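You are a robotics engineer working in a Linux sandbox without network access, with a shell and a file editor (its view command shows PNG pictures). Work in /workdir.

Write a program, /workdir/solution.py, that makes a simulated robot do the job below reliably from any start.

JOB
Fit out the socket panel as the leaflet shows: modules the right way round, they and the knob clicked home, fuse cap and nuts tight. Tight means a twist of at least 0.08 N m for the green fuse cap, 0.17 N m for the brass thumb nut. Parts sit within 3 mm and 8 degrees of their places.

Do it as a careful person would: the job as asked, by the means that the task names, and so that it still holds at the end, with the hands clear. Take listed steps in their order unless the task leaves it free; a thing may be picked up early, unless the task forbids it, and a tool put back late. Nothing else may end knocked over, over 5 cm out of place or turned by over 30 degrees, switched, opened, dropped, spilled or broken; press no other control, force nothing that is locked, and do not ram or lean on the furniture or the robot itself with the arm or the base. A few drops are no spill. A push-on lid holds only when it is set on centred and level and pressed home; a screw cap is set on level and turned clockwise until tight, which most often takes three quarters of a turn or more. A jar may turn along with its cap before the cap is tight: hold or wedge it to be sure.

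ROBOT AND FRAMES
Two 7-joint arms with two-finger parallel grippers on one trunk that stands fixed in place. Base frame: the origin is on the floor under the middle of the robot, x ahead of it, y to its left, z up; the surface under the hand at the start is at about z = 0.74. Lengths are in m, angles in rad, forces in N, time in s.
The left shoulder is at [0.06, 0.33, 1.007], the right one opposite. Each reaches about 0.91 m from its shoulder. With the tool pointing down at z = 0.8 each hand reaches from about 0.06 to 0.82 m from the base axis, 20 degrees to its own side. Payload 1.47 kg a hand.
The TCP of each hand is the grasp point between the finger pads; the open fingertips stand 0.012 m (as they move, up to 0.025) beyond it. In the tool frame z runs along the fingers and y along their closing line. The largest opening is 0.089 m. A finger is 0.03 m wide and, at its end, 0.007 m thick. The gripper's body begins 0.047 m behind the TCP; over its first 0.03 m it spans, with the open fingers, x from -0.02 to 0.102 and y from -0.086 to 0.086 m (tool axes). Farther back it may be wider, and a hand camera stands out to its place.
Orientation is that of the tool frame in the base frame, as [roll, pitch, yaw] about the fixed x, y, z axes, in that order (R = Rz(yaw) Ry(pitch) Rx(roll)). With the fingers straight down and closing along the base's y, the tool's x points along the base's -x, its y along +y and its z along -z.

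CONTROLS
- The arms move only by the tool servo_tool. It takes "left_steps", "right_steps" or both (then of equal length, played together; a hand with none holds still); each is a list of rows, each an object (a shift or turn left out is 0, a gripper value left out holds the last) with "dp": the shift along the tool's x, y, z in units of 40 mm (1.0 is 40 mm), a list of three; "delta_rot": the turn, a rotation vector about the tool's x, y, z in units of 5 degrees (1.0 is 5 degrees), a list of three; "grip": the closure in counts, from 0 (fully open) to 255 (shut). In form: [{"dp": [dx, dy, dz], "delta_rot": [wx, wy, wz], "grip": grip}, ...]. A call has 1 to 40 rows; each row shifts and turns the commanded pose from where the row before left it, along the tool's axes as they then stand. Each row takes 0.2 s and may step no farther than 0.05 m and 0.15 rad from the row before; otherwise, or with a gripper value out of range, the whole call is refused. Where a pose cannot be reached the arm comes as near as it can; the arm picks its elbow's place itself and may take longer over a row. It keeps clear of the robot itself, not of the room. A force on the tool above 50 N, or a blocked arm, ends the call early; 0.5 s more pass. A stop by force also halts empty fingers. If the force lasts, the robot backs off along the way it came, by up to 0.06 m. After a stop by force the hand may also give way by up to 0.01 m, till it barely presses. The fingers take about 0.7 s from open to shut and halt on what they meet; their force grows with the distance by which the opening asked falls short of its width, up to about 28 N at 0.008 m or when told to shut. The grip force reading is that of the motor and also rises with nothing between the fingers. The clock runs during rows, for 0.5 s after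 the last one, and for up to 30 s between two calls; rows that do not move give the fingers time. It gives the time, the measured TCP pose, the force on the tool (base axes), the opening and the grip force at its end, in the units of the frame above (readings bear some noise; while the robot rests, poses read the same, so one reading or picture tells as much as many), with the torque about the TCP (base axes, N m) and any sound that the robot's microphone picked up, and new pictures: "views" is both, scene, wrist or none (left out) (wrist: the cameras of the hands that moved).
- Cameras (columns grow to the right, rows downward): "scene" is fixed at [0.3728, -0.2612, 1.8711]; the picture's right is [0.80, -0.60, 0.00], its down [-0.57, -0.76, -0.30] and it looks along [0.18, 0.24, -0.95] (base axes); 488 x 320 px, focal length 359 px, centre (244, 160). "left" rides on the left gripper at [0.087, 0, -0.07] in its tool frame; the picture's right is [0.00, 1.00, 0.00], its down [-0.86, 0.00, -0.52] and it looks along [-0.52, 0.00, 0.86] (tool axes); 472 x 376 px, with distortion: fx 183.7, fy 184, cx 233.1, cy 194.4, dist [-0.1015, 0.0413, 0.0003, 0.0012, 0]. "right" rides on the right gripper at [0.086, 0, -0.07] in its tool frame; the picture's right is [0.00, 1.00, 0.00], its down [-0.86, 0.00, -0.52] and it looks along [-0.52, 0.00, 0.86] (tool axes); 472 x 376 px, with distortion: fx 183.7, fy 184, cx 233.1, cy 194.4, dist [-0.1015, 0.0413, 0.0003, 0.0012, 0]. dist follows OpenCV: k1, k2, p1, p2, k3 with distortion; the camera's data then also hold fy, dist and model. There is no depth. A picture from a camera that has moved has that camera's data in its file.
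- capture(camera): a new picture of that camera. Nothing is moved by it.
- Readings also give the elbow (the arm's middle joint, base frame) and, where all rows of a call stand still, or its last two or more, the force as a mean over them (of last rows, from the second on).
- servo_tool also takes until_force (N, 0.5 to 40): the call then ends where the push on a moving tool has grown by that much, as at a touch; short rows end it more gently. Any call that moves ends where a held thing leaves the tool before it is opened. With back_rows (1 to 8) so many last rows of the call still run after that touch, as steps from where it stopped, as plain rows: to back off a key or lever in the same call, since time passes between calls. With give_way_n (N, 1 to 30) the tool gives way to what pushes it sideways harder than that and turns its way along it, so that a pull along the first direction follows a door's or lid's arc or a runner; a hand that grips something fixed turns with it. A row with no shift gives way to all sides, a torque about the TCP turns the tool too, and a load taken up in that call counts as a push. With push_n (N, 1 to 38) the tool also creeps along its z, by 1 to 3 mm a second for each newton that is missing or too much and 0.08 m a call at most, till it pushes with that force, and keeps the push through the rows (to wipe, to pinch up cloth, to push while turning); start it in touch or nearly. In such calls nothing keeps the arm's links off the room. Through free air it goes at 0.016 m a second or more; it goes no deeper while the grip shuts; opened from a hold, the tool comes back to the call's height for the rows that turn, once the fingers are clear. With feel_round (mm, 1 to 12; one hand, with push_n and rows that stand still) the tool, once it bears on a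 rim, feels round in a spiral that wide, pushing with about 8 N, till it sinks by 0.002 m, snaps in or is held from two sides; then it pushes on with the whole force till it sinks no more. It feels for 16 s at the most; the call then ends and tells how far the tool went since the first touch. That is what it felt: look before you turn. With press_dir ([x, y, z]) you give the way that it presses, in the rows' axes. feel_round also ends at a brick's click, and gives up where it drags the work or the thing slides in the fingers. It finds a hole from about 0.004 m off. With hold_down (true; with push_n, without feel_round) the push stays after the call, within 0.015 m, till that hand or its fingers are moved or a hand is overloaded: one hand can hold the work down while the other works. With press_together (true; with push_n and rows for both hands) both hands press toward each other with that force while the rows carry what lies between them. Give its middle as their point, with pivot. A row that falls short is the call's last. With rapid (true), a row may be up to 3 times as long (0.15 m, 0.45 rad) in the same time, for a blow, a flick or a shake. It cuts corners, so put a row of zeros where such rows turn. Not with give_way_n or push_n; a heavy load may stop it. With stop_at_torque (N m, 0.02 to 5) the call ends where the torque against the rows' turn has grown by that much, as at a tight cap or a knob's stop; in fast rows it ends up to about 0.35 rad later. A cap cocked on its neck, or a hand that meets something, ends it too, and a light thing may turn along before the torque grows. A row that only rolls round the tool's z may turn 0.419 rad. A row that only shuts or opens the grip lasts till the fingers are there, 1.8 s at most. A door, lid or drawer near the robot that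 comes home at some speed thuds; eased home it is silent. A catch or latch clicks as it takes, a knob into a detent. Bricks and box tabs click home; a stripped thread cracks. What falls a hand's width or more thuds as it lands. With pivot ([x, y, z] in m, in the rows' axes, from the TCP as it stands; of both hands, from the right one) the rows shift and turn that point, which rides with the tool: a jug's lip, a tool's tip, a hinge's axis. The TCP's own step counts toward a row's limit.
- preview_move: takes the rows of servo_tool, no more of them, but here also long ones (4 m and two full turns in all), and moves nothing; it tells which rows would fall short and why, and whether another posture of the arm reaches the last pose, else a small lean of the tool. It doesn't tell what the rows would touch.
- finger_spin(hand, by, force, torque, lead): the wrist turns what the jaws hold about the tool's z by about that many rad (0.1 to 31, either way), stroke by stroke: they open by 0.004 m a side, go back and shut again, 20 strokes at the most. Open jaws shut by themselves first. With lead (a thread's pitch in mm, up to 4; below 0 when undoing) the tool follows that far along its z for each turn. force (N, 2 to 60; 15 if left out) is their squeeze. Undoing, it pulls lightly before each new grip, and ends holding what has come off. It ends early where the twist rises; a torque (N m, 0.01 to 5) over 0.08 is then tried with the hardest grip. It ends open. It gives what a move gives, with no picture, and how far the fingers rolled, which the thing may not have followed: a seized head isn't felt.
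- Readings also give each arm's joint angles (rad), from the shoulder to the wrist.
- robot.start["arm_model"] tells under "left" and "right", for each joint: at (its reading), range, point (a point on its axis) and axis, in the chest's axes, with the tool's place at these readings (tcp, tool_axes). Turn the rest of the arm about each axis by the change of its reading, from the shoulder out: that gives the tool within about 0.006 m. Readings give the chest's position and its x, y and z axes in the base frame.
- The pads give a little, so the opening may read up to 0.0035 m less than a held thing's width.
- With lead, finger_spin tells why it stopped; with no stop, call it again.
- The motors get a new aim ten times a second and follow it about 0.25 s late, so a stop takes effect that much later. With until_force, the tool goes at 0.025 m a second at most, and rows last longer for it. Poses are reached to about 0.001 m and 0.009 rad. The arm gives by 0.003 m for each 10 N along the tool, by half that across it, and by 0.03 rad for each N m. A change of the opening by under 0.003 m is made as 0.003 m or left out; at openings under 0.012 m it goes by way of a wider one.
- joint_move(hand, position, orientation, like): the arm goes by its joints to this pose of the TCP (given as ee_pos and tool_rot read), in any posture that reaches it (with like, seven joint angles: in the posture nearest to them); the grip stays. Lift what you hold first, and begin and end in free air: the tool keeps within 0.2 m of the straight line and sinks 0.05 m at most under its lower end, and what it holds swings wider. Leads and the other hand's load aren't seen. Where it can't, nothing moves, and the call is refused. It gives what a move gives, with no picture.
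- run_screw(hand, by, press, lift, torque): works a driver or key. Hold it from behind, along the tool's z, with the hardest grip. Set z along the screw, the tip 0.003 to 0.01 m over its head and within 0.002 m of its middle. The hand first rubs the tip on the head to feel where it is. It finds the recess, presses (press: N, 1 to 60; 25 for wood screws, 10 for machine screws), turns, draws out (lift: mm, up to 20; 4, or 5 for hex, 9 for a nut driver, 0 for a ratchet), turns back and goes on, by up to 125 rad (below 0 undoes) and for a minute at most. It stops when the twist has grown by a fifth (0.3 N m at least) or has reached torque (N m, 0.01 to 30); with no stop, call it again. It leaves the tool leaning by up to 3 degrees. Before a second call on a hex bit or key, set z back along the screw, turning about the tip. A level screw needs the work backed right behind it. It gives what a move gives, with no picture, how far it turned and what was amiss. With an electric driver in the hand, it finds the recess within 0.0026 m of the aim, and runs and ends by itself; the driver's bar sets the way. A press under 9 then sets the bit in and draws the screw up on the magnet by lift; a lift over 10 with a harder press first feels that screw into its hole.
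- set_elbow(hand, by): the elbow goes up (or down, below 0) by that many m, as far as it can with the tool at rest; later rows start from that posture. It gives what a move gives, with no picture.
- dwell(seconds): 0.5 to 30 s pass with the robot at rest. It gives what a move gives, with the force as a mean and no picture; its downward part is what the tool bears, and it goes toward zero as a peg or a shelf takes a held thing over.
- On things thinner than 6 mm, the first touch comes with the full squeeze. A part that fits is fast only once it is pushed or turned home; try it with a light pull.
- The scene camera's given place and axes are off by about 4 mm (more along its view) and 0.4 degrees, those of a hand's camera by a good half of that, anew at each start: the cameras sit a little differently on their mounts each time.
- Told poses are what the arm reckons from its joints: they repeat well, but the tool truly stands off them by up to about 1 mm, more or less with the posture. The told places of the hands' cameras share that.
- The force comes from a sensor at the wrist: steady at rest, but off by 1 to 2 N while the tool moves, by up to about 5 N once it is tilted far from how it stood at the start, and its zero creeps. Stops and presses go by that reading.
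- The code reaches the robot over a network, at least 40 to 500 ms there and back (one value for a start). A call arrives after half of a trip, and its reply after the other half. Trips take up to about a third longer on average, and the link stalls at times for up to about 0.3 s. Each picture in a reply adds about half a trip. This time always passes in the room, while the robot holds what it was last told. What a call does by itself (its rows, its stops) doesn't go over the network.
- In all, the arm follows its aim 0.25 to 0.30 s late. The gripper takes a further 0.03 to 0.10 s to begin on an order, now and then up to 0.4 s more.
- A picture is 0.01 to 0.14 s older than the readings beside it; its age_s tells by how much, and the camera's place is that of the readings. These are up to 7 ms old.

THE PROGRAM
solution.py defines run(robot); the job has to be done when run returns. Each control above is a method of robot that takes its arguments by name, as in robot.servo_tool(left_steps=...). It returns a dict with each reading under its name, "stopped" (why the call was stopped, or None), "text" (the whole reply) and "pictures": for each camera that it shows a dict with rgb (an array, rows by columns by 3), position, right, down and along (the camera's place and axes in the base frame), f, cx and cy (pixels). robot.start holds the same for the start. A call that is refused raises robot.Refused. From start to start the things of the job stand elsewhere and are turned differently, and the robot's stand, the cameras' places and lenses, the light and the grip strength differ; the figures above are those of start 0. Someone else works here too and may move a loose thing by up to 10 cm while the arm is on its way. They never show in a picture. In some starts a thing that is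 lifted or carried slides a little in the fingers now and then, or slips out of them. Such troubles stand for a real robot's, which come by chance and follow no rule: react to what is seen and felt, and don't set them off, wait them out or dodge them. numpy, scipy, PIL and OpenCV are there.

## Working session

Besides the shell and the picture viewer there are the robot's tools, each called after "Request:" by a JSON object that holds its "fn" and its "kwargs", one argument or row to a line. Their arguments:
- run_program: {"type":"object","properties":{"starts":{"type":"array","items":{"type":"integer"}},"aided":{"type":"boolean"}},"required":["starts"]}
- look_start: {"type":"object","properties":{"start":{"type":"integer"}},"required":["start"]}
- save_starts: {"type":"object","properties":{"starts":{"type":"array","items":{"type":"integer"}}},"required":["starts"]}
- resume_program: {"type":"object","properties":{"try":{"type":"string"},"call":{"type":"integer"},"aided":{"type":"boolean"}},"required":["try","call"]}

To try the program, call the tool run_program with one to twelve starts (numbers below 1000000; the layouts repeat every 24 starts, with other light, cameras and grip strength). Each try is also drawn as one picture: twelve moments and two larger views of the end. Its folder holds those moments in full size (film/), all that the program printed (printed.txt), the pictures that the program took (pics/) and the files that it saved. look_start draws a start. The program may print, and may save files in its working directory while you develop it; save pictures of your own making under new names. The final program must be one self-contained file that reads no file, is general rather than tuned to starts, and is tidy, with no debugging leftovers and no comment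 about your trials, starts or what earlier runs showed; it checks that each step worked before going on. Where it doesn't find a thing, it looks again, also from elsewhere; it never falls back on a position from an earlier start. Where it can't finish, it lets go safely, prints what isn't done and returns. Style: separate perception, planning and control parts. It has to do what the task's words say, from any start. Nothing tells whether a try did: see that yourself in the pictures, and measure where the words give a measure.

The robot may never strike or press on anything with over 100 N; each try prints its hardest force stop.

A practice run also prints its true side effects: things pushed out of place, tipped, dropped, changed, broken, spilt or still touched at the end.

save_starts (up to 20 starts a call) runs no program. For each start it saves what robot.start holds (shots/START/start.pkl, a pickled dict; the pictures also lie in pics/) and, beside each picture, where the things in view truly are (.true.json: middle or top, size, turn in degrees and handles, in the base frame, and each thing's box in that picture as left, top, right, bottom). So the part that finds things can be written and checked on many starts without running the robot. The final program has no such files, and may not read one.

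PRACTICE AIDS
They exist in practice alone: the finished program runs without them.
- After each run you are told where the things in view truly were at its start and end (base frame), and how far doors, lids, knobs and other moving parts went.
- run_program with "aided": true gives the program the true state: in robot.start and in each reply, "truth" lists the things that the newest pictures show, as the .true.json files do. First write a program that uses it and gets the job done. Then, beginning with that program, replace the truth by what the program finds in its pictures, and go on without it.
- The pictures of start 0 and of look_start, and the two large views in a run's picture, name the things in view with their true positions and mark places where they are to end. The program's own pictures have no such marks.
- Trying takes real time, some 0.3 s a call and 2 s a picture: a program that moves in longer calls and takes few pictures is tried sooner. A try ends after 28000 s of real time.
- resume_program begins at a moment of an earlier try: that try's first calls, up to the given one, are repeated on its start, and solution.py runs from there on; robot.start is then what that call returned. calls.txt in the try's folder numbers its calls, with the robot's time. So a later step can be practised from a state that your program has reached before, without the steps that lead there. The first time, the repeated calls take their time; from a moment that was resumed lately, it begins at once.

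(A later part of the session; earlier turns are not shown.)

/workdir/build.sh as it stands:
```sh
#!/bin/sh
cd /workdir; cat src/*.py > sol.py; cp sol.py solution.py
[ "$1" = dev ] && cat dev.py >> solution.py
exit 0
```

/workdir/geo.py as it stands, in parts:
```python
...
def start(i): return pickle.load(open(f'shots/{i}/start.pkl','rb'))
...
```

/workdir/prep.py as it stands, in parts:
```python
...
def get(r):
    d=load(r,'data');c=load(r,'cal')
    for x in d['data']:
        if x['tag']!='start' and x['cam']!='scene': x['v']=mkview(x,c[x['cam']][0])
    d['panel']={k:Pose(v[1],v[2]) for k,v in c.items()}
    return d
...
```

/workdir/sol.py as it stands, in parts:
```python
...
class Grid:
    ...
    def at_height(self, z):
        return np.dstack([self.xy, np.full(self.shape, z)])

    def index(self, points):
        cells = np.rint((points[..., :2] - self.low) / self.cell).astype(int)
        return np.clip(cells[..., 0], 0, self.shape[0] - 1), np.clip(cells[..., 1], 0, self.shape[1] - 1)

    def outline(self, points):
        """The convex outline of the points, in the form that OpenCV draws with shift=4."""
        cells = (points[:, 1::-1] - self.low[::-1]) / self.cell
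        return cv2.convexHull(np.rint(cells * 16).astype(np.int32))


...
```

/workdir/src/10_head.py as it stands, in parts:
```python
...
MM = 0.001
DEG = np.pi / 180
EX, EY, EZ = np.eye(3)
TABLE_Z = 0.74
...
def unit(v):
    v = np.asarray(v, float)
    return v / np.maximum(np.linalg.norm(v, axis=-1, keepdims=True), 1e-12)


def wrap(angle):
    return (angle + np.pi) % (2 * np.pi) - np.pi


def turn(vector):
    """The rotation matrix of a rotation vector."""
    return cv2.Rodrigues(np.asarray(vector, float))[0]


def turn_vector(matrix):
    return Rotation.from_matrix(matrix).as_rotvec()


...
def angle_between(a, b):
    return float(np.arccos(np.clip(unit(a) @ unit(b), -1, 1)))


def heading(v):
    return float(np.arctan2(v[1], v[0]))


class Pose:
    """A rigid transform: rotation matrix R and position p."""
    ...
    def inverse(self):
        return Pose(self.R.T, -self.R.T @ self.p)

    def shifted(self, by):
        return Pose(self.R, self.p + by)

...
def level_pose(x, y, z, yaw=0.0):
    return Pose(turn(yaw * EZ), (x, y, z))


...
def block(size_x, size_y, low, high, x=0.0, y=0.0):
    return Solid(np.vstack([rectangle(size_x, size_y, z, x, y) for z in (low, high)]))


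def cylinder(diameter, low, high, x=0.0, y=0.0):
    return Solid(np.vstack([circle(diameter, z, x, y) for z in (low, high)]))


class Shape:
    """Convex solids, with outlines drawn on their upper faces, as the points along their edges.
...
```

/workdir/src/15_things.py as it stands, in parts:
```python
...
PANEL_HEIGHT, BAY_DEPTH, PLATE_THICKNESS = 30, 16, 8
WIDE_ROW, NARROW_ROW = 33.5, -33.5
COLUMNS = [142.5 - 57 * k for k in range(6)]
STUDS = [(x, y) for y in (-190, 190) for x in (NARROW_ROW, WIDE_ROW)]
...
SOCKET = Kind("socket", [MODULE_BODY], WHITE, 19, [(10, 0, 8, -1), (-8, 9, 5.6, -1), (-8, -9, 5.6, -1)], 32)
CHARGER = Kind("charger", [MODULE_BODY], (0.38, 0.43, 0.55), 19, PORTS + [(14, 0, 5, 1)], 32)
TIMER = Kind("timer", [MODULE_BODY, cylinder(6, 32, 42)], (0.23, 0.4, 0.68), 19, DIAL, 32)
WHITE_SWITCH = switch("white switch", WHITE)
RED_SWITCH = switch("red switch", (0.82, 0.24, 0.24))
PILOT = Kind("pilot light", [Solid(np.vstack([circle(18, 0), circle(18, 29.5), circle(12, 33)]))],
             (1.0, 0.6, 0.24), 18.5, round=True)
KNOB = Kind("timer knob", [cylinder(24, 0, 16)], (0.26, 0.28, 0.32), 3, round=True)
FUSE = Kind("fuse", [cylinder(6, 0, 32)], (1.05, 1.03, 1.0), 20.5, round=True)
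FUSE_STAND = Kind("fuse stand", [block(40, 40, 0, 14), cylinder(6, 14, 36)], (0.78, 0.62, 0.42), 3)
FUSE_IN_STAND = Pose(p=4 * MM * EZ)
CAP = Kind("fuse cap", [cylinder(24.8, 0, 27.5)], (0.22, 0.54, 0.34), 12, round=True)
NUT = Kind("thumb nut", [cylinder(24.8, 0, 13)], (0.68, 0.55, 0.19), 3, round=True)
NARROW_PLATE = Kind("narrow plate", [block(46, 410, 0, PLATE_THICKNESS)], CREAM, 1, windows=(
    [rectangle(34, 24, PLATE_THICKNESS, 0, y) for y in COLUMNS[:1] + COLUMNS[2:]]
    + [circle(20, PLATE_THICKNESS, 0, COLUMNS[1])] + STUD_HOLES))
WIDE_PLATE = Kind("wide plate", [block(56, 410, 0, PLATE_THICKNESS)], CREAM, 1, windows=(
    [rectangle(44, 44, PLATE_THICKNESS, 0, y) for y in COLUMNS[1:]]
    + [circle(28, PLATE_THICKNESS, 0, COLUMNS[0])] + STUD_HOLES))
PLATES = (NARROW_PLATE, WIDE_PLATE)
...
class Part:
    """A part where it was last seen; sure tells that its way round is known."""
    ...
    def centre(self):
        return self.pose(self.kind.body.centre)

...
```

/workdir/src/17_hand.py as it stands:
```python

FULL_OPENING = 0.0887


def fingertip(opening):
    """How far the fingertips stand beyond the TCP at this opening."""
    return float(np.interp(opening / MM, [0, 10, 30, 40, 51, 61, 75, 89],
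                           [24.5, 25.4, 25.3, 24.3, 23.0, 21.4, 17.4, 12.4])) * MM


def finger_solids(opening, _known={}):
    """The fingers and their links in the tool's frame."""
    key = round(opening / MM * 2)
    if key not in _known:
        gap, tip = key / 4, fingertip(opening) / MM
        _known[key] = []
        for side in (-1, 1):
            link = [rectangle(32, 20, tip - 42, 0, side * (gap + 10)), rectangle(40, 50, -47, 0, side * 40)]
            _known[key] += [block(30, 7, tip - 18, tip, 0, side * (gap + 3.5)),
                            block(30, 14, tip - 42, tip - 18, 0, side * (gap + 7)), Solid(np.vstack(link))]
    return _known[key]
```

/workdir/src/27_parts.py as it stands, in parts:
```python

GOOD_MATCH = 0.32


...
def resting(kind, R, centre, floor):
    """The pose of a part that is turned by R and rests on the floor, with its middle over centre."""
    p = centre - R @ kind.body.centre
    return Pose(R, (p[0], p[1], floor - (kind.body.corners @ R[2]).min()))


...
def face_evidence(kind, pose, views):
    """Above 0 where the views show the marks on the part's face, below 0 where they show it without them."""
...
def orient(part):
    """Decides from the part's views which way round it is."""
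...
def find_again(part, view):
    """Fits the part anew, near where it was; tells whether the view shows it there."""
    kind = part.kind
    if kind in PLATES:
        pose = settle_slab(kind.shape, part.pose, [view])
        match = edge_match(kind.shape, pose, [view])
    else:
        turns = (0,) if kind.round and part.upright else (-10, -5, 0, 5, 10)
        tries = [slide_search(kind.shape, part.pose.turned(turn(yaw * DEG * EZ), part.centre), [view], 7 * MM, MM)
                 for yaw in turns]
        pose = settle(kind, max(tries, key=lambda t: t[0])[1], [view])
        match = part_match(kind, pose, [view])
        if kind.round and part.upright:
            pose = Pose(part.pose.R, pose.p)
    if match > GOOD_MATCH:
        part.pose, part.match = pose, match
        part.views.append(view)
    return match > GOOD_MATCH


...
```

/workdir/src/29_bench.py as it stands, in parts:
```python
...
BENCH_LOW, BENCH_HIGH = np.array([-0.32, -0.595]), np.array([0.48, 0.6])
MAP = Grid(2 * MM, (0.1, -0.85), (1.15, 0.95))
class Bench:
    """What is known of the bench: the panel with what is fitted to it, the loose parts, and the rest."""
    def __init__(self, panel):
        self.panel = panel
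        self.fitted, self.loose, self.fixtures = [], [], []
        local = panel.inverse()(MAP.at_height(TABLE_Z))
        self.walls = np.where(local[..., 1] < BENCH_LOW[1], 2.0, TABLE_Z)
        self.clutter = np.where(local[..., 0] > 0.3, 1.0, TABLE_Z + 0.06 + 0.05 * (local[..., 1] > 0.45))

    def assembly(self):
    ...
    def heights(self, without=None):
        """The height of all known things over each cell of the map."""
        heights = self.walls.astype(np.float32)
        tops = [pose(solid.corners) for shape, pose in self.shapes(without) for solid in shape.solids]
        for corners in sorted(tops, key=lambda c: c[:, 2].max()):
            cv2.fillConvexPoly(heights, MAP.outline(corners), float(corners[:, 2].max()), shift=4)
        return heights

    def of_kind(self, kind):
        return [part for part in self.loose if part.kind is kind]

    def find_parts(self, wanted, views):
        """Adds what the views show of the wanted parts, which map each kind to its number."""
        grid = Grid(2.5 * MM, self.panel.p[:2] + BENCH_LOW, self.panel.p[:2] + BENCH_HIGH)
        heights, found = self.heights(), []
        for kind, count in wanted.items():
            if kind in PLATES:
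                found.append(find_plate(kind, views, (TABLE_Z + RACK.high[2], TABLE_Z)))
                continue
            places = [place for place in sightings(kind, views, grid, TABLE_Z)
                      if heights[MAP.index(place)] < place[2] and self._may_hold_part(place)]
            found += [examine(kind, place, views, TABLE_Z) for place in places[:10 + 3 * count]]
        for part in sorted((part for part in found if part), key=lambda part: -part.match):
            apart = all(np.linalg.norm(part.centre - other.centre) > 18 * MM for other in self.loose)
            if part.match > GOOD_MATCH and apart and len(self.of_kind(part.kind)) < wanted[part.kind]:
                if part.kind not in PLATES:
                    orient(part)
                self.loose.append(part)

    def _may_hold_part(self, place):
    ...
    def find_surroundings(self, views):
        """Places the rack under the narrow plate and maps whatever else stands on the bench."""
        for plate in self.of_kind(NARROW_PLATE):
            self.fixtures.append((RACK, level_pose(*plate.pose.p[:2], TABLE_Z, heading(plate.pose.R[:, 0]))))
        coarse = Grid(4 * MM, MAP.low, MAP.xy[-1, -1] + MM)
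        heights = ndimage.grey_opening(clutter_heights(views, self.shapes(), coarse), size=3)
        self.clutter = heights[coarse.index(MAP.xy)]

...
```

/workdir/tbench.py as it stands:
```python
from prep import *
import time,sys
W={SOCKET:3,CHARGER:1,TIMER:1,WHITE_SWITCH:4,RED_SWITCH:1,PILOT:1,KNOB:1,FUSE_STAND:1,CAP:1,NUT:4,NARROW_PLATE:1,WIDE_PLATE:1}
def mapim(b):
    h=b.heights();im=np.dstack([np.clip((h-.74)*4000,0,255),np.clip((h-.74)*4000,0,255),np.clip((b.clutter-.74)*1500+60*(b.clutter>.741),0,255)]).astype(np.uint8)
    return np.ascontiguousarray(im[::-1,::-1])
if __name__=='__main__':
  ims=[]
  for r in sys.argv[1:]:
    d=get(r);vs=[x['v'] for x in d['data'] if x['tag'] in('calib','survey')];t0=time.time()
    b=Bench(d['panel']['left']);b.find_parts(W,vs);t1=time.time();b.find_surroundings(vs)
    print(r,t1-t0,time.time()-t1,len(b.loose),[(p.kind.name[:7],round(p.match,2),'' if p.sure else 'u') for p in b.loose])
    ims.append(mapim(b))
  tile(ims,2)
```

View /workdir/v/a.png

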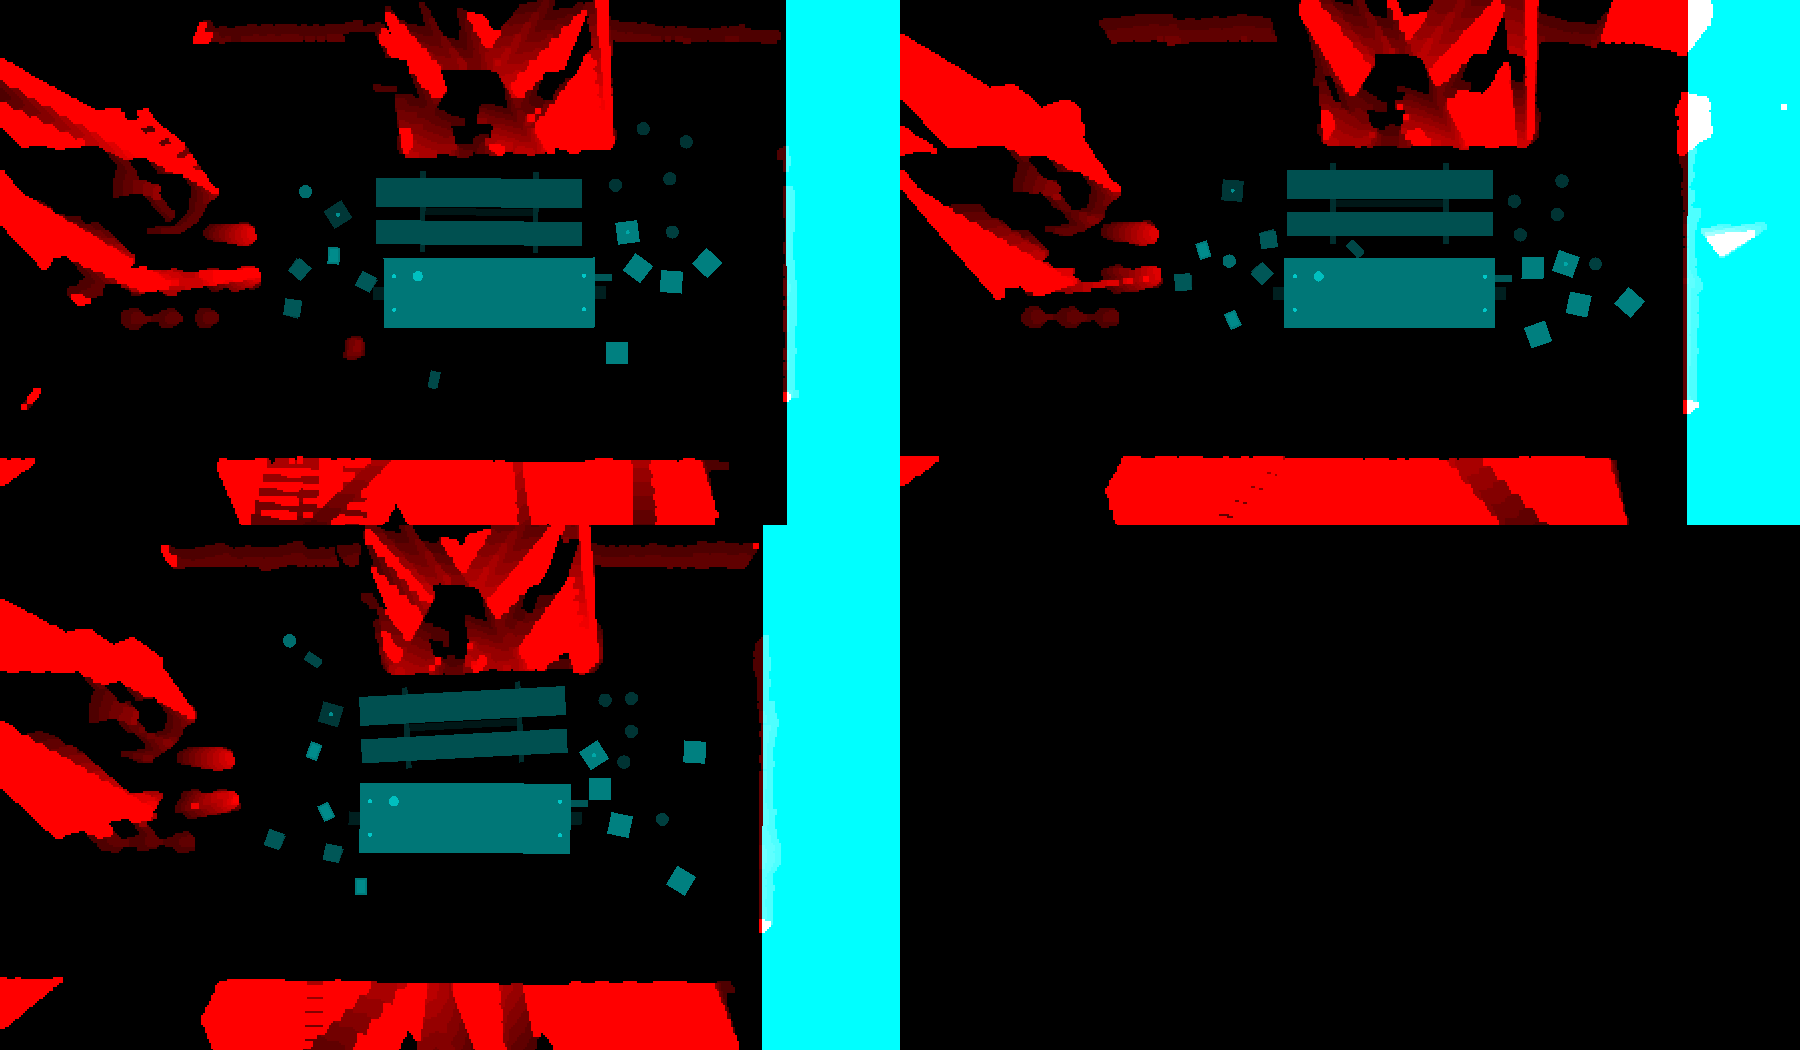

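```bash
cd /workdir && python - <<'E'
s=open('src/29_bench.py').read()
s=s.replace('''        local = panel.inverse()(MAP.at_height(TABLE_Z))
        self.walls = np.where(local[..., 1] < BENCH_LOW[1], 2.0, TABLE_Z)
        self.clutter = np.where(local[..., 0] > 0.3, 1.0, TABLE_Z + 0.06 + 0.05 * (local[..., 1] > 0.45))
''','''        far, left, _ = np.moveaxis(panel.inverse()(MAP.at_height(TABLE_Z)), -1, 0)
        self.on_bench = far > BENCH_LOW[0]
        self.leaflet_area = (far > 0.27) & (np.abs(left) < 0.31)
        self.walls = np.where(left < BENCH_LOW[1], 2.0, TABLE_Z)
        self._set_clutter(TABLE_Z + 0.06 + 0.05 * (left > 0.45))

    def _set_clutter(self, heights):
        """The leaflet leans back, so behind its foot the clutter rises as a ramp."""
        behind = np.logical_or.accumulate(self.leaflet_area & (heights > TABLE_Z + MM), axis=0)
        ramp = TABLE_Z + 0.01 + 2.7 * MAP.cell * behind.cumsum(axis=0)
        self.clutter = np.where(behind, ramp, np.where(self.on_bench, heights, TABLE_Z)).astype(np.float32)
''')
s=s.replace("self.clutter = heights[coarse.index(MAP.xy)]","self._set_clutter(heights[coarse.index(MAP.xy)])")
s=s.replace('''            if part.match > GOOD_MATCH and apart and len(self.of_kind(part.kind)) < wanted[part.kind]:
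                if part.kind not in PLATES:
                    orient(part)
                self.loose.append(part)
''','''            if part.match > FAIR_MATCH and apart and len(self.of_kind(part.kind)) < wanted[part.kind]:
                if part.kind not in PLATES:
                    orient(part)
                if part.match > GOOD_MATCH or (part.sure and part.kind.marks):
                    self.loose.append(part)
''')
open('src/29_bench.py','w').write(s)
s=open('src/27_parts.py').read()
s=s.replace("GOOD_MATCH = 0.32\n","GOOD_MATCH, FAIR_MATCH = 0.32, 0.22\n")
s=s.replace('''    if match > GOOD_MATCH:
        part.pose, part.match = pose, match
        part.views.append(view)
    return match > GOOD_MATCH
''','''    there = match > GOOD_MATCH or (match > FAIR_MATCH and kind.marks and face_evidence(kind, pose, [view]) > 0.2)
    if there:
        part.pose, part.match = pose, match
        part.views.append(view)
    return bool(there)
''')
open('src/27_parts.py','w').write(s)
E
cat >> src/15_things.py <<'E'
@dataclass(eq=False)
class Seat:
    """A place of the leaflet. In the panel's frame, the part's foot ends at foot and enters at rim, in mm."""
    kind: Kind
    x: float
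    y: float
    foot: float
    rim: float
    fastening: str
    torque: float = 0.0
    grip_height: float = 0.0

    @property
    def pose(self):
        return Pose(p=np.array([self.x, self.y, self.foot]) * MM)

    def __str__(self):
        return f"the {self.kind.name} at {self.y:.0f} mm in the {'wide' if self.x > 0 else 'narrow'} row"


def bay(kind, row, column):
    return Seat(kind, row, COLUMNS[column], PANEL_HEIGHT - BAY_DEPTH, PANEL_HEIGHT, "click")


LEAFLET = ([bay(SOCKET, WIDE_ROW, column) for column in (2, 3, 4)]
           + [bay(CHARGER, WIDE_ROW, 5), bay(TIMER, WIDE_ROW, 1)]
           + [bay(WHITE_SWITCH, NARROW_ROW, column) for column in (5, 4, 3, 2)]
           + [bay(PILOT, NARROW_ROW, 1), bay(RED_SWITCH, NARROW_ROW, 0)]
           + [Seat(KNOB, WIDE_ROW, COLUMNS[1], 47, 56, "click"), Seat(FUSE, WIDE_ROW, COLUMNS[0], 30, 48, "loose")]
           + [Seat(CAP, WIDE_ROW, COLUMNS[0], 39, 62, "thread", 0.13)]
           + [Seat(NARROW_PLATE, NARROW_ROW, 0, 30, 50, "loose"), Seat(WIDE_PLATE, WIDE_ROW, 0, 30, 67, "loose")]
           + [Seat(NUT, x, y, 38, 50, "thread", 0.26) for x, y in STUDS])


E
cat >> src/17_hand.py <<'E'


def surface_points(solids, spacing):
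    """Points all over the faces of the solids."""
    points = []
    for solid in solids:
        for a, b, c in solid.corners[solid.hull.simplices]:
            count = int(max(np.linalg.norm(b - a), np.linalg.norm(c - a), np.linalg.norm(c - b)) / spacing) + 1
            i, j = np.triu_indices(count + 1)
            points.append(a + np.outer(j - i, b - a) / count + np.outer(i, c - a) / count)
    points = np.vstack(points)
    return points[np.unique(np.rint(points / spacing * 1.5), axis=0, return_index=True)[1]]


HAND_BODY = surface_points([block(44, 172, -77, -47), block(48, 56, -100, -47, 82), block(80, 130, -150, -77),
                            cylinder(100, -300, -150)], 22 * MM)


def finger_points(opening, _known={}):
    key = round(opening / MM)
    if key not in _known:
        solids = finger_solids(key * MM)
        edges = Shape(solids[0:2] + solids[3:5], spacing=5 * MM)
        _known[key] = np.vstack([edges.points, edges.corners, solids[2].corners, solids[5].corners])
    return _known[key]
E
cat > src/30_plan.py <<'E'


# ======================================================================================================
# Planning
# ======================================================================================================

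SIDES = ("left", "right")
SHOULDERS = {"left": np.array([0.06, 0.33, 1.007]), "right": np.array([0.06, -0.33, 1.007])}
RELAY_COST = 1.0  # the cost of putting a part down and taking it up again; all costs are in this unit
HOVER = 0.045


def hand_turn(yaw, lean):
    """The tool's axes with its camera on the side yaw and the fingers leaning by lean toward that side."""
    cy, sy, cl, sl = np.cos(yaw), np.sin(yaw), np.cos(lean), np.sin(lean)
    return np.array([[cy * cl, sy, cy * sl], [sy * cl, -cy, sy * sl], [sl, 0, -cl]])


def yaw_of(pose):
    return heading(pose.R[:, 1]) + np.pi / 2


def lean_of(pose):
    return angle_between(pose.R[:, 2], -EZ)


def azimuth(side, point):
    return heading(point - SHOULDERS[side])


def twist(side, pose):
    """About how far the last joint stands from the middle of its range."""
    return wrap(yaw_of(pose) - azimuth(side, pose.p))


def strain(side, pose):
    """Near 0 for a pose that the arm takes with ease, over 1 for one at its limits."""
    offset = pose.p - 0.247 * pose.R[:, 2] - SHOULDERS[side]
    along = offset @ pose.R[:, 2]
    across = np.sqrt(max(offset @ offset - along ** 2, 0))
    stretch, twisted = np.hypot(along, across - 0.076), abs(twist(side, pose))
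    beyond = max(stretch - 0.627, 0.29 - across, 0.1 * (twisted - 160 * DEG + 0.5 * lean_of(pose)), 0)
    return (beyond / 0.012) ** 2 + 0.1 * (twisted / np.pi) ** 2 + 0.05 * (stretch / 0.63) ** 6


class Room:
    """The heights that a hand has to keep above while it deals with one part."""

    def __init__(self, bench, without=None):
        known, clutter = bench.heights(without), bench.clutter.copy()
        for part in bench.loose:
            cv2.fillConvexPoly(clutter, MAP.outline(part.centre + (part.corners - part.centre) * 1.8), TABLE_Z, shift=4)
        self.panel = bench.panel
        self.tight = self._widened(np.maximum(known, clutter), 2 * MM)
        self.roomy = self._widened(self.tight, 6 * MM)
        self.wide = self._widened(self.roomy, 6 * MM)

    @staticmethod
    def _widened(heights, by):
        size = 2 * round(by / MAP.cell) + 1
        return cv2.dilate(heights, cv2.getStructuringElement(cv2.MORPH_ELLIPSE, (size, size)))

    @staticmethod
    def depth(heights, points):
        """How far the points reach under the heights; below 0 where they are clear."""
        return float((heights[MAP.index(points)] - points[:, 2]).max())

    def crowding(self, pose, opening, load=None):
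        """Near 0 where the hand and the points of its load are well clear, over 1 where they would touch."""
        fingers, body = pose(finger_points(opening)), pose(HAND_BODY)
        touching = max(self.depth(self.tight, fingers), self.depth(self.roomy, body) + 2 * MM)
        if load is not None:
            touching = max(touching, self.depth(self.tight, pose(load)) - 1.5 * MM)
        near = max(self.depth(self.roomy, fingers), self.depth(self.wide, body) + 10 * MM)
        return 2 * np.sqrt(max(touching, 0) / MM) + 0.3 * np.clip(near / (5 * MM), 0, 1)

    def headroom(self, pose, opening, load=None):
        """How much higher the hand has to be to travel safely."""
        points = np.vstack([finger_points(opening), HAND_BODY] + ([] if load is None else [load]))
        return self.depth(self.roomy, pose(points)) + 0.018

    def free_spots(self):
        """Places on the bench in front of the panel that both arms reach, with their costs, best first."""
        space = ndimage.distance_transform_edt(self.tight < TABLE_Z + MM) * MAP.cell
        spots = [np.array([self.panel.p[0] - back, y, TABLE_Z])
                 for back in (0.13, 0.16, 0.19, 0.22) for y in np.arange(-0.16, 0.161, 0.04)]
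        costs = [(max(0.075 - space[MAP.index(spot)], 0) / 0.03) ** 2
                 + np.linalg.norm(spot - (self.panel.p[0] - 0.16, 0, TABLE_Z)) for spot in spots]
        return sorted(zip(costs, spots), key=lambda entry: entry[0])


def between(side, start, goal, step=0.04, angle=0.13):
    """Poses that lead from start to goal in even steps and keep the last joint within its range."""
    swing = (twist(side, goal) - twist(side, start)) + wrap(azimuth(side, goal.p) - azimuth(side, start.p))
    if abs(wrap(swing)) < 20 * DEG and np.linalg.norm(goal.p - start.p) < 0.1 and abs(twist(side, start)) > 170 * DEG:
        swing = wrap(swing)
    tilt = turn_vector(turn(-swing * EZ) @ goal.R @ start.R.T)
    count = int(max(np.linalg.norm(goal.p - start.p) / step, np.linalg.norm(tilt + swing * EZ) / angle)) + 1
    return [Pose(turn(t * swing * EZ) @ turn(t * tilt) @ start.R, start.p + t * (goal.p - start.p))
            for t in np.arange(1, count + 1) / count]


def plan_route(side, start, goal, room, opening, load=None):
    """The corners of a way from start to goal: up, across over everything, and down."""
    middle = np.array([0.47, np.clip((start.p[1] + goal.p[1]) / 2, -0.2, 0.2), max(start.p[2], goal.p[2])])

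    def level_at_middle(pose):
        return Pose(hand_turn(azimuth(side, middle) + twist(side, pose), 0), middle)

    best = np.inf, None
    for corners in ([], [Pose(start.R, goal.p)], [Pose(goal.R, start.p)],
                    [level_at_middle(start), level_at_middle(goal)]):
        corners = [start] + corners + [goal]
        poses = [start] + [pose for a, b in zip(corners, corners[1:]) for pose in between(side, a, b, 0.02)]
        needed = np.array([room.headroom(pose, opening, load) for pose in poses])
        lift = np.clip(needed[needed < 0.15].max(initial=0), 0, 0.15)
        cost = (0.01 * len(poses) + 2 * lift + 20 * np.clip(needed - lift, 0, 0.1).sum()
                + 0.3 * max(strain(side, pose.shifted(lift * EZ)) for pose in poses))
        if cost < best[0]:
            best = cost, [corner.shifted(lift * EZ) for corner in corners] + [goal]
    return best[1]


def plan_look(point, direction, distance, camera, room, sides=SIDES):
    """An arm and a pose from which its camera sees the point, as nearly as may be from the direction."""
    options = []
    for yaw in np.arange(24) * 15 * DEG:
        for lean in np.array([-15, 0, 15, 30, 45, 60]) * DEG:
            R = hand_turn(yaw, lean)
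            for aim in (-0.35, 0, 0.2):
                sight = R @ camera.R @ unit((0, aim, 1))
                miss = 3 * angle_between(-sight, direction) ** 2 + 0.2 * abs(aim)
                for farther in (1, 1.25, 1.6) if miss < 4 else ():
                    pose = Pose(R, point - sight * distance * farther - R @ camera.p)
                    options += [(miss + farther + strain(side, pose), side, pose) for side in sides]
    best = np.inf, None, None
    for cost, side, pose in sorted(options, key=lambda option: option[0]):
        if cost >= best[0]:
            break
        cost += 100 * max(room.headroom(pose, FULL_OPENING), 0)
        if cost < best[0]:
            best = cost, side, pose
    return best[1:]


@dataclass(eq=False)
class Grasp:
    """A way to take a part; hold is the tool's pose in the part's frame."""
    side: str
    hold: Pose
    width: float
    opening: float
    cost: float
    askew: bool = False


@dataclass(eq=False)
class Move:
    """A grasp and the pose that the part is to be brought to: in its seat, or else on the bench."""
    grasp: Grasp
    end: Pose
    cost: float
    seats: bool


def pinch(middle, yaw, lean, low, contact, width):
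    """The tool's pose with the pads on a part at the height contact and their lowest corner at low."""
    R, slope, depth = hand_turn(yaw, lean), max(np.tan(abs(lean)), 1e-6), contact - low
    cover = min(depth / slope, 30 * MM / np.cos(lean) - depth * slope) - depth * slope
    way = 1 if lean >= 0 else -1
    corner = np.r_[middle[:2] - way * cover / 2 * np.array([np.cos(yaw), np.sin(yaw)]), low]
    return Pose(R, corner - R @ (-way * 15 * MM, 0, fingertip(width)))


def pinches(part, leans, grip_height, slides, askew):
    """Yields tool poses on the part, each with the width between the pads, a cost and whether it is askew."""
    kind, corners = part.kind, part.pose(part.kind.body.corners)
    foot, top = corners[:, 2].min(), corners[:, 2].max()
    low = foot + grip_height if grip_height else max(foot + 1.5 * MM, top - 20 * MM)
    on_its_side = kind.round and abs(part.pose.R[2, 2]) < 0.5
    contact = part.centre[2] if on_its_side else low + 0.65 * (top - low)
    base = heading(part.pose.R[:, 2] if abs(part.pose.R[2, 2]) < 0.5 else part.pose.R[:, 0])
    for step in range(24):
        yaw, off = base + step * 15 * DEG, min(step % 6, -step % 6) if on_its_side or not kind.round else 0
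        width = np.ptp(corners @ hand_turn(yaw, 0)[:, 1])
        if (askew or not off) and width < 0.07:
            for lean in leans:
                for slide in slides:
                    middle = part.centre + slide * hand_turn(yaw, 0)[:, 0]
                    cost = 0.6 * lean ** 2 + 10 * abs(slide) + (0.5 + 0.15 * off if off else 0)
                    yield pinch(middle, yaw, lean, low, contact, width), width, cost, bool(off)


def rib_pinches(plate):
    """Tool poses on the rib between the two middle windows of the wide plate."""
    for yaw in heading(plate.pose.R[:, 0]) + np.array([0, np.pi]):
        for lean in np.array([0, 10, 20, 30]) * DEG:
            low = max(plate.pose.p[2] - 10 * MM * np.sin(lean), TABLE_Z) + 1.5 * MM
            pose = pinch(plate.centre, yaw, lean, low, plate.centre[2], 13 * MM)
            tip = pose((0, 0, fingertip(13 * MM))) - plate.centre
            yield pose.shifted(-0.7 * plate.pose.R[:, 0] * (plate.pose.R[:, 0] @ tip)), 13 * MM, 0.6 * lean ** 2, False


def rate_grasps(part, candidates, room, avoid):
    """The candidates as grasps of either arm, best first. avoid lists tool poses that have failed."""
    grasps, back = [], part.pose.inverse()
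    for pose, width, cost, askew in candidates:
        strains = {side: max(strain(side, pose), strain(side, pose.shifted(HOVER * EZ))) for side in SIDES}
        if min(strains.values()) > 3:
            continue
        cost += sum(0.6 for other in avoid if np.linalg.norm(other.p - pose.p) < 0.03
                    and np.linalg.norm(turn_vector(other.R.T @ pose.R)) < 20 * DEG)
        closed = room.crowding(pose, width)
        crowding, opening = min((max(closed, room.crowding(pose, width + 2 * gap)) + extra, width + 2 * gap)
                                for gap, extra in ((7 * MM, 0), (4.5 * MM, 0.1), (2.5 * MM, 0.35)))
        grasps += [Grasp(side, back * pose, width, opening, cost + crowding + strains[side], askew) for side in SIDES]
    return sorted(grasps, key=lambda grasp: grasp.cost)


def plan_seating(part, seat, room, avoid=()):
    """The best move that takes the part straight to its seat, or None."""
    kind, target = part.kind, room.panel * seat.pose
    if part.upright:
        leans = {FUSE: (0, 10, 20, 30, 40), NARROW_PLATE: (0, 8, 15), WIDE_PLATE: (0, 8, 15)}.get(kind, (0,))
        slides = (0, -12, 12) if kind in PLATES else (0,) if kind.round else (0, -5, 5)
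        candidates = pinches(part, np.array(leans) * DEG, (seat.grip_height or kind.grip_height) * MM,
                             np.array(slides) * MM, False)
    elif kind is FUSE:
        candidates = pinches(part, [-25 * DEG], 0.8 * MM, (-12 * MM, 12 * MM), False)
    else:
        return None
    ends = [target * level_pose(0, 0, 0, yaw) for yaw in np.arange(24 if kind.round else 1) * 15 * DEG]
    best = None
    for grasp in rate_grasps(part, candidates, room, avoid):
        if best and grasp.cost >= best.cost:
            break
        for end in ends:
            pose = end * grasp.hold
            cost = grasp.cost + max(strain(grasp.side, pose), strain(grasp.side, pose.shifted(HOVER * EZ)))
            if lean_of(pose) < 70 * DEG and (best is None or cost < best.cost):
                cost += room.crowding(pose, grasp.width + 6 * MM)
                if best is None or cost < best.cost:
                    best = Move(grasp, end, cost, True)
    return best


def turned_up(part, grasp):
    """Whether a quarter turn about the closing line, camera upward, brings the part's top nearer to up."""
    top = part.pose.R[:, 2]
    camera_side = turn(yaw_of(part.pose * grasp.hold) * EZ)[:, 0]
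    return top @ camera_side > 0.9 or top[2] < -0.9


def plan_setting_down(kind, grasp, lean, room, spots):
    """Costs and poses, best first, in which the hand can set its part down while it leans by lean."""
    load, options = grasp.hold.inverse()(kind.body.points[::4]), []
    for spot_cost, spot in spots:
        for yaw in heading(room.panel.R[:, 0]) + np.arange(24) * 15 * DEG:
            R = hand_turn(yaw, lean) @ grasp.hold.R.T
            if kind in PLATES and R[:, 0] @ room.panel.R[:, 0] < 0.99:
                continue
            end = resting(kind, R, spot, TABLE_Z)
            pose = end * grasp.hold
            cost = spot_cost + strain(grasp.side, pose)
            if cost < 3:
                options.append((cost + room.crowding(pose, grasp.width + 10 * MM, load), end))
    return sorted(options, key=lambda option: option[0])


def standing_up_grasps(part, room, avoid=()):
    candidates = pinches(part, np.array([-25, -18]) * DEG, 1.5 * MM, np.array([0, 3, 6, 9]) * MM, False)
    return [grasp for grasp in rate_grasps(part, candidates, room, avoid) if turned_up(part, grasp)
            and (part.pose.R[2, 2] < -0.9 or grasp.hold(finger_points(grasp.width))[:, 2].min() > 3 * MM)]


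def cost_to_go(part, seat, room):
    """About what it will cost to bring the part to its seat."""
    move = plan_seating(part, seat, room)
    costs = [move.cost if move else np.inf]
    if not part.upright and part.kind is not FUSE:
        costs += [RELAY_COST + grasp.cost for grasp in standing_up_grasps(part, room)[:1]]
    return min(costs + [5.0])


def plan_move(part, seat, room, avoid=()):
    """The next move for the part: to its seat, or to the bench in front of the panel on the way there."""
    best = plan_seating(part, seat, room, avoid)
    if best and (best.cost < RELAY_COST or (part.kind is FUSE and part.upright)):
        return best
    kind, spots = part.kind, room.free_spots()[:5]
    if kind in PLATES:
        spots = room.free_spots()[:12]
        candidates = rib_pinches(part) if kind is WIDE_PLATE else pinches(
            part, np.array([15, 25, 35]) * DEG, MM, np.array([0, -20, 20]) * MM, False)
    else:
        candidates = pinches(part, np.arange(0, 51, 10) * DEG, 0, np.array([0, -5, 5]) * MM, True)
    ways = [(grasp, 0) for grasp in rate_grasps(part, candidates, room, avoid)[:3]]
    if not part.upright and kind is not FUSE:
        ways = [(grasp, np.pi / 2) for grasp in standing_up_grasps(part, room, avoid)[:3]] + ways
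    for grasp, tip in ways:
        lean = np.arcsin(np.clip((part.pose * grasp.hold).R[2, 0], -1, 1)) + tip
        least = grasp.cost + RELAY_COST + (0 if tip or part.upright else RELAY_COST)
        for cost, end in plan_setting_down(kind, grasp, lean, room, spots)[:20]:
            if best and least + cost > best.cost - 0.45:
                break
            cost += grasp.cost + RELAY_COST + cost_to_go(Part(kind, end), seat, room)
            if best is None or cost < best.cost:
                best = Move(grasp, end, cost, False)
    return best
E
./build.sh; cat > tplan.py <<'E'
from tbench import *
def desc(m,part):
    a=part.pose*m.grasp.hold;b=m.end*m.grasp.hold;s=m.grasp.side
    f=lambda q:'(%d,%d tw%d ln%d)'%(q.p[0]*100,q.p[1]*100,twist(s,q)/DEG,round(np.arcsin(q.R[2,0])/DEG))
    return '%s%s%s w%d+%d g%.2f->%s%s %.2f'%(s[0].upper(),f(a),'ask' if m.grasp.askew else '',m.grasp.width*1000+.5,(m.grasp.opening-m.grasp.width)*500,m.grasp.cost,f(b),'FIT' if m.seats else '',m.cost)
if __name__=='__main__':
  for r in sys.argv[1:]:
    d=get(r);vs=[x['v'] for x in d['data'] if x['tag'] in('calib','survey')]
    b=Bench(d['panel']['left']);b.find_parts(W,vs);b.find_surroundings(vs);print(r,len(b.loose))
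    for seat in LEAFLET:
        if seat.kind is FUSE:
            st=b.of_kind(FUSE_STAND)[0];b.loose.remove(st);b.fixtures.append((FUSE_STAND.body,st.pose));b.loose.append(Part(FUSE,st.pose*FUSE_IN_STAND))
        if not b.of_kind(seat.kind): print('missing',seat);continue
        part=b.of_kind(seat.kind)[0];out=[];t0=time.time()
        for k in range(4):
            room=Room(b,part);m=plan_move(part,seat,room)
            if m is None: out.append('NONE');break
            out.append(desc(m,part));part.pose=m.end
            if m.seats: break
        b.loose.remove(part);b.fitted.append((seat.kind,seat.pose));print(' ',seat.kind.name[:8],'%.1fs'%(time.time()-t0),' | '.join(out))
E
python tplan.py 008_start1 008_start5
```

```text
008_start1 20
  socket 0.0s R(54,-40 tw-2 ln0) w42+6 g0.00->(59,0 tw-31 ln0)FIT 0.03
  socket 0.0s R(61,-31 tw88 ln0) w42+6 g0.03->(59,-5 tw63 ln0)FIT 0.06
  socket 0.0s R(47,-32 tw109 ln0) w42+6 g0.04->(59,-11 tw68 ln0)FIT 0.07
  charger 0.0s R(54,-51 tw68 ln0) w42+6 g0.02->(59,-17 tw73 ln0)FIT 0.05
  timer 0.0s R(62,-38 tw76 ln0) w42+6 g0.03->(59,5 tw54 ln0)FIT 0.07
  white sw 0.6s L(60,23 tw55 ln-18) w32+6 g0.32->(38,0 tw45 ln72) 1.36 | R(40,0 tw-44 ln0) w32+6 g0.01->(52,-17 tw71 ln0)FIT 0.03
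  white sw 0.5s L(58,37 tw-89 ln-18) w32+6 g0.15->(38,0 tw45 ln72) 1.19 | R(40,0 tw-44 ln0) w32+6 g0.01->(52,-11 tw65 ln0)FIT 0.03
  white sw 0.0s L(50,28 tw30 ln0) w22+6 g0.01->(52,-5 tw39 ln0)FIT 0.03
  white sw 0.0s L(64,34 tw-74 ln0) w32+6 g0.03->(52,0 tw-54 ln0)FIT 0.05
  pilot li 1.1s L(65,3 tw24 ln0)ask w34+6 g1.34->(40,0 tw-1 ln0) 3.52 | R(39,0 tw135 ln-18) w18+7 g0.18->(38,0 tw-45 ln72) 1.20 | L(40,0 tw-1 ln0) w18+6 g0.00->(52,5 tw0 ln0)FIT 0.01
  red swit 0.4s L(67,21 tw18 ln-18) w32+4 g0.68->(38,0 tw45 ln72) 1.72 | L(40,0 tw43 ln0) w32+6 g0.01->(52,11 tw-65 ln0)FIT 0.03
  timer kn 0.1s R(62,-44 tw-3 ln0) w24+6 g0.01->(59,5 tw-5 ln0)FIT 0.05
  fuse 0.1s L(76,28 tw0 ln10) w6+6 g0.05->(59,11 tw7 ln10)FIT 0.06
  fuse cap 0.0s L(62,29 tw4 ln0) w25+6 g0.01->(59,11 tw7 ln0)FIT 0.03
  narrow p 0.0s R(70,-3 tw65 ln8) w46+6 g0.07->(52,-3 tw57 ln8)FIT 0.09
  wide pla 0.1s R(77,-3 tw-22 ln20) w13+7 g0.12->(39,0 tw-44 ln20) 4.32 | R(40,0 tw45 ln0) w56+6 g0.01->(59,-3 tw60 ln0)FIT 0.34
  thumb nu 0.0s R(71,-36 tw4 ln0) w25+6 g0.03->(52,-22 tw1 ln0)FIT 0.04
  thumb nu 0.1s R(74,-27 tw-3 ln0) w25+6 g0.04->(59,-22 tw78 ln0)FIT 0.07
  thumb nu 0.0s R(67,-29 tw-2 ln0) w25+6 g0.02->(52,15 tw-1 ln0)FIT 0.06
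  thumb nu 0.4s R(78,-37 tw2 ln10) w25+6 g0.06->(39,0 tw0 ln10) 1.08 | L(40,0 tw-1 ln0) w25+6 g0.00->(59,15 tw-42 ln0)FIT 0.02
008_start5 20
  socket 0.0s R(54,-29 tw-16 ln0) w42+6 g0.01->(59,4 tw-35 ln0)FIT 0.04
  socket 0.0s R(62,-25 tw-7 ln0) w42+6 g0.06->(59,0 tw58 ln0)FIT 0.10
  socket 0.0s R(43,-41 tw-18 ln0) w42+6 g0.00->(59,-6 tw-116 ln0)FIT 0.06
  charger 0.0s R(69,-44 tw6 ln0) w42+6 g0.03->(59,-12 tw68 ln0)FIT 0.06
  timer 0.0s R(68,-23 tw24 ln0) w42+6 g0.03->(59,10 tw50 ln0)FIT 0.08
  white sw 0.5s L(51,39 tw-116 ln-18) w32+6 g0.16->(38,0 tw45 ln72) 1.20 | R(40,0 tw-44 ln0) w32+6 g0.01->(52,-12 tw66 ln0)FIT 0.03
  white sw 0.5s L(49,27 tw-94 ln-18) w32+6 g0.15->(38,0 tw45 ln72) 1.18 | R(40,0 tw-44 ln0) w32+6 g0.01->(52,-6 tw60 ln0)FIT 0.03
  white sw 0.0s L(57,29 tw29 ln0) w22+6 g0.01->(52,0 tw35 ln0)FIT 0.03
  white sw 0.0s L(42,22 tw17 ln0) w22+6 g0.00->(52,4 tw30 ln0)FIT 0.01
  pilot li 0.8s L(87,32 tw-33 ln40) w33+6 g0.34->(40,0 tw-31 ln40) 2.51 | L(39,0 tw-120 ln-18) w18+6 g0.17->(38,0 tw45 ln72) 1.18 | L(40,0 tw-1 ln0) w18+6 g0.00->(52,10 tw-4 ln0)FIT 0.01
  red swit 0.0s L(69,32 tw-19 ln0) w22+6 g0.03->(52,16 tw19 ln0)FIT 0.03
  timer kn 0.1s R(56,-37 tw4 ln0) w24+6 g0.01->(59,10 tw5 ln0)FIT 0.05
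  fuse 0.1s L(76,28 tw2 ln10) w6+6 g0.05->(59,16 tw2 ln10)FIT 0.06
  fuse cap 0.3s L(90,37 tw-3 ln50) w25+6 g0.51->(39,0 tw44 ln50) 1.53 | L(40,0 tw-1 ln0) w25+6 g0.00->(59,16 tw2 ln0)FIT 0.02
  narrow p 0.0s L(70,2 tw-61 ln8) w46+6 g0.07->(52,2 tw-56 ln8)FIT 0.09
  wide pla 0.1s L(78,2 tw26 ln20) w13+7 g0.70->(39,0 tw44 ln20) 4.90 | L(40,0 tw-46 ln0) w56+6 g0.01->(59,1 tw-60 ln0)FIT 0.34
  thumb nu 0.0s R(73,-31 tw-1 ln0) w25+6 g0.04->(52,-17 tw-3 ln0)FIT 0.04
  thumb nu 0.1s R(67,-29 tw-2 ln0) w25+6 g0.02->(59,-17 tw73 ln0)FIT 0.05
  thumb nu 0.3s R(79,-25 tw-34 ln10) w25+6 g0.12->(39,0 tw0 ln10) 1.13 | L(40,0 tw-1 ln0) w25+6 g0.00->(52,20 tw0 ln0)FIT 0.01
  thumb nu 0.4s R(79,-31 tw0 ln10) w25+6 g0.06->(39,0 tw0 ln10) 1.09 | L(40,0 tw-1 ln0) w25+6 g0.00->(59,20 tw-47 ln0)FIT 0.02
```

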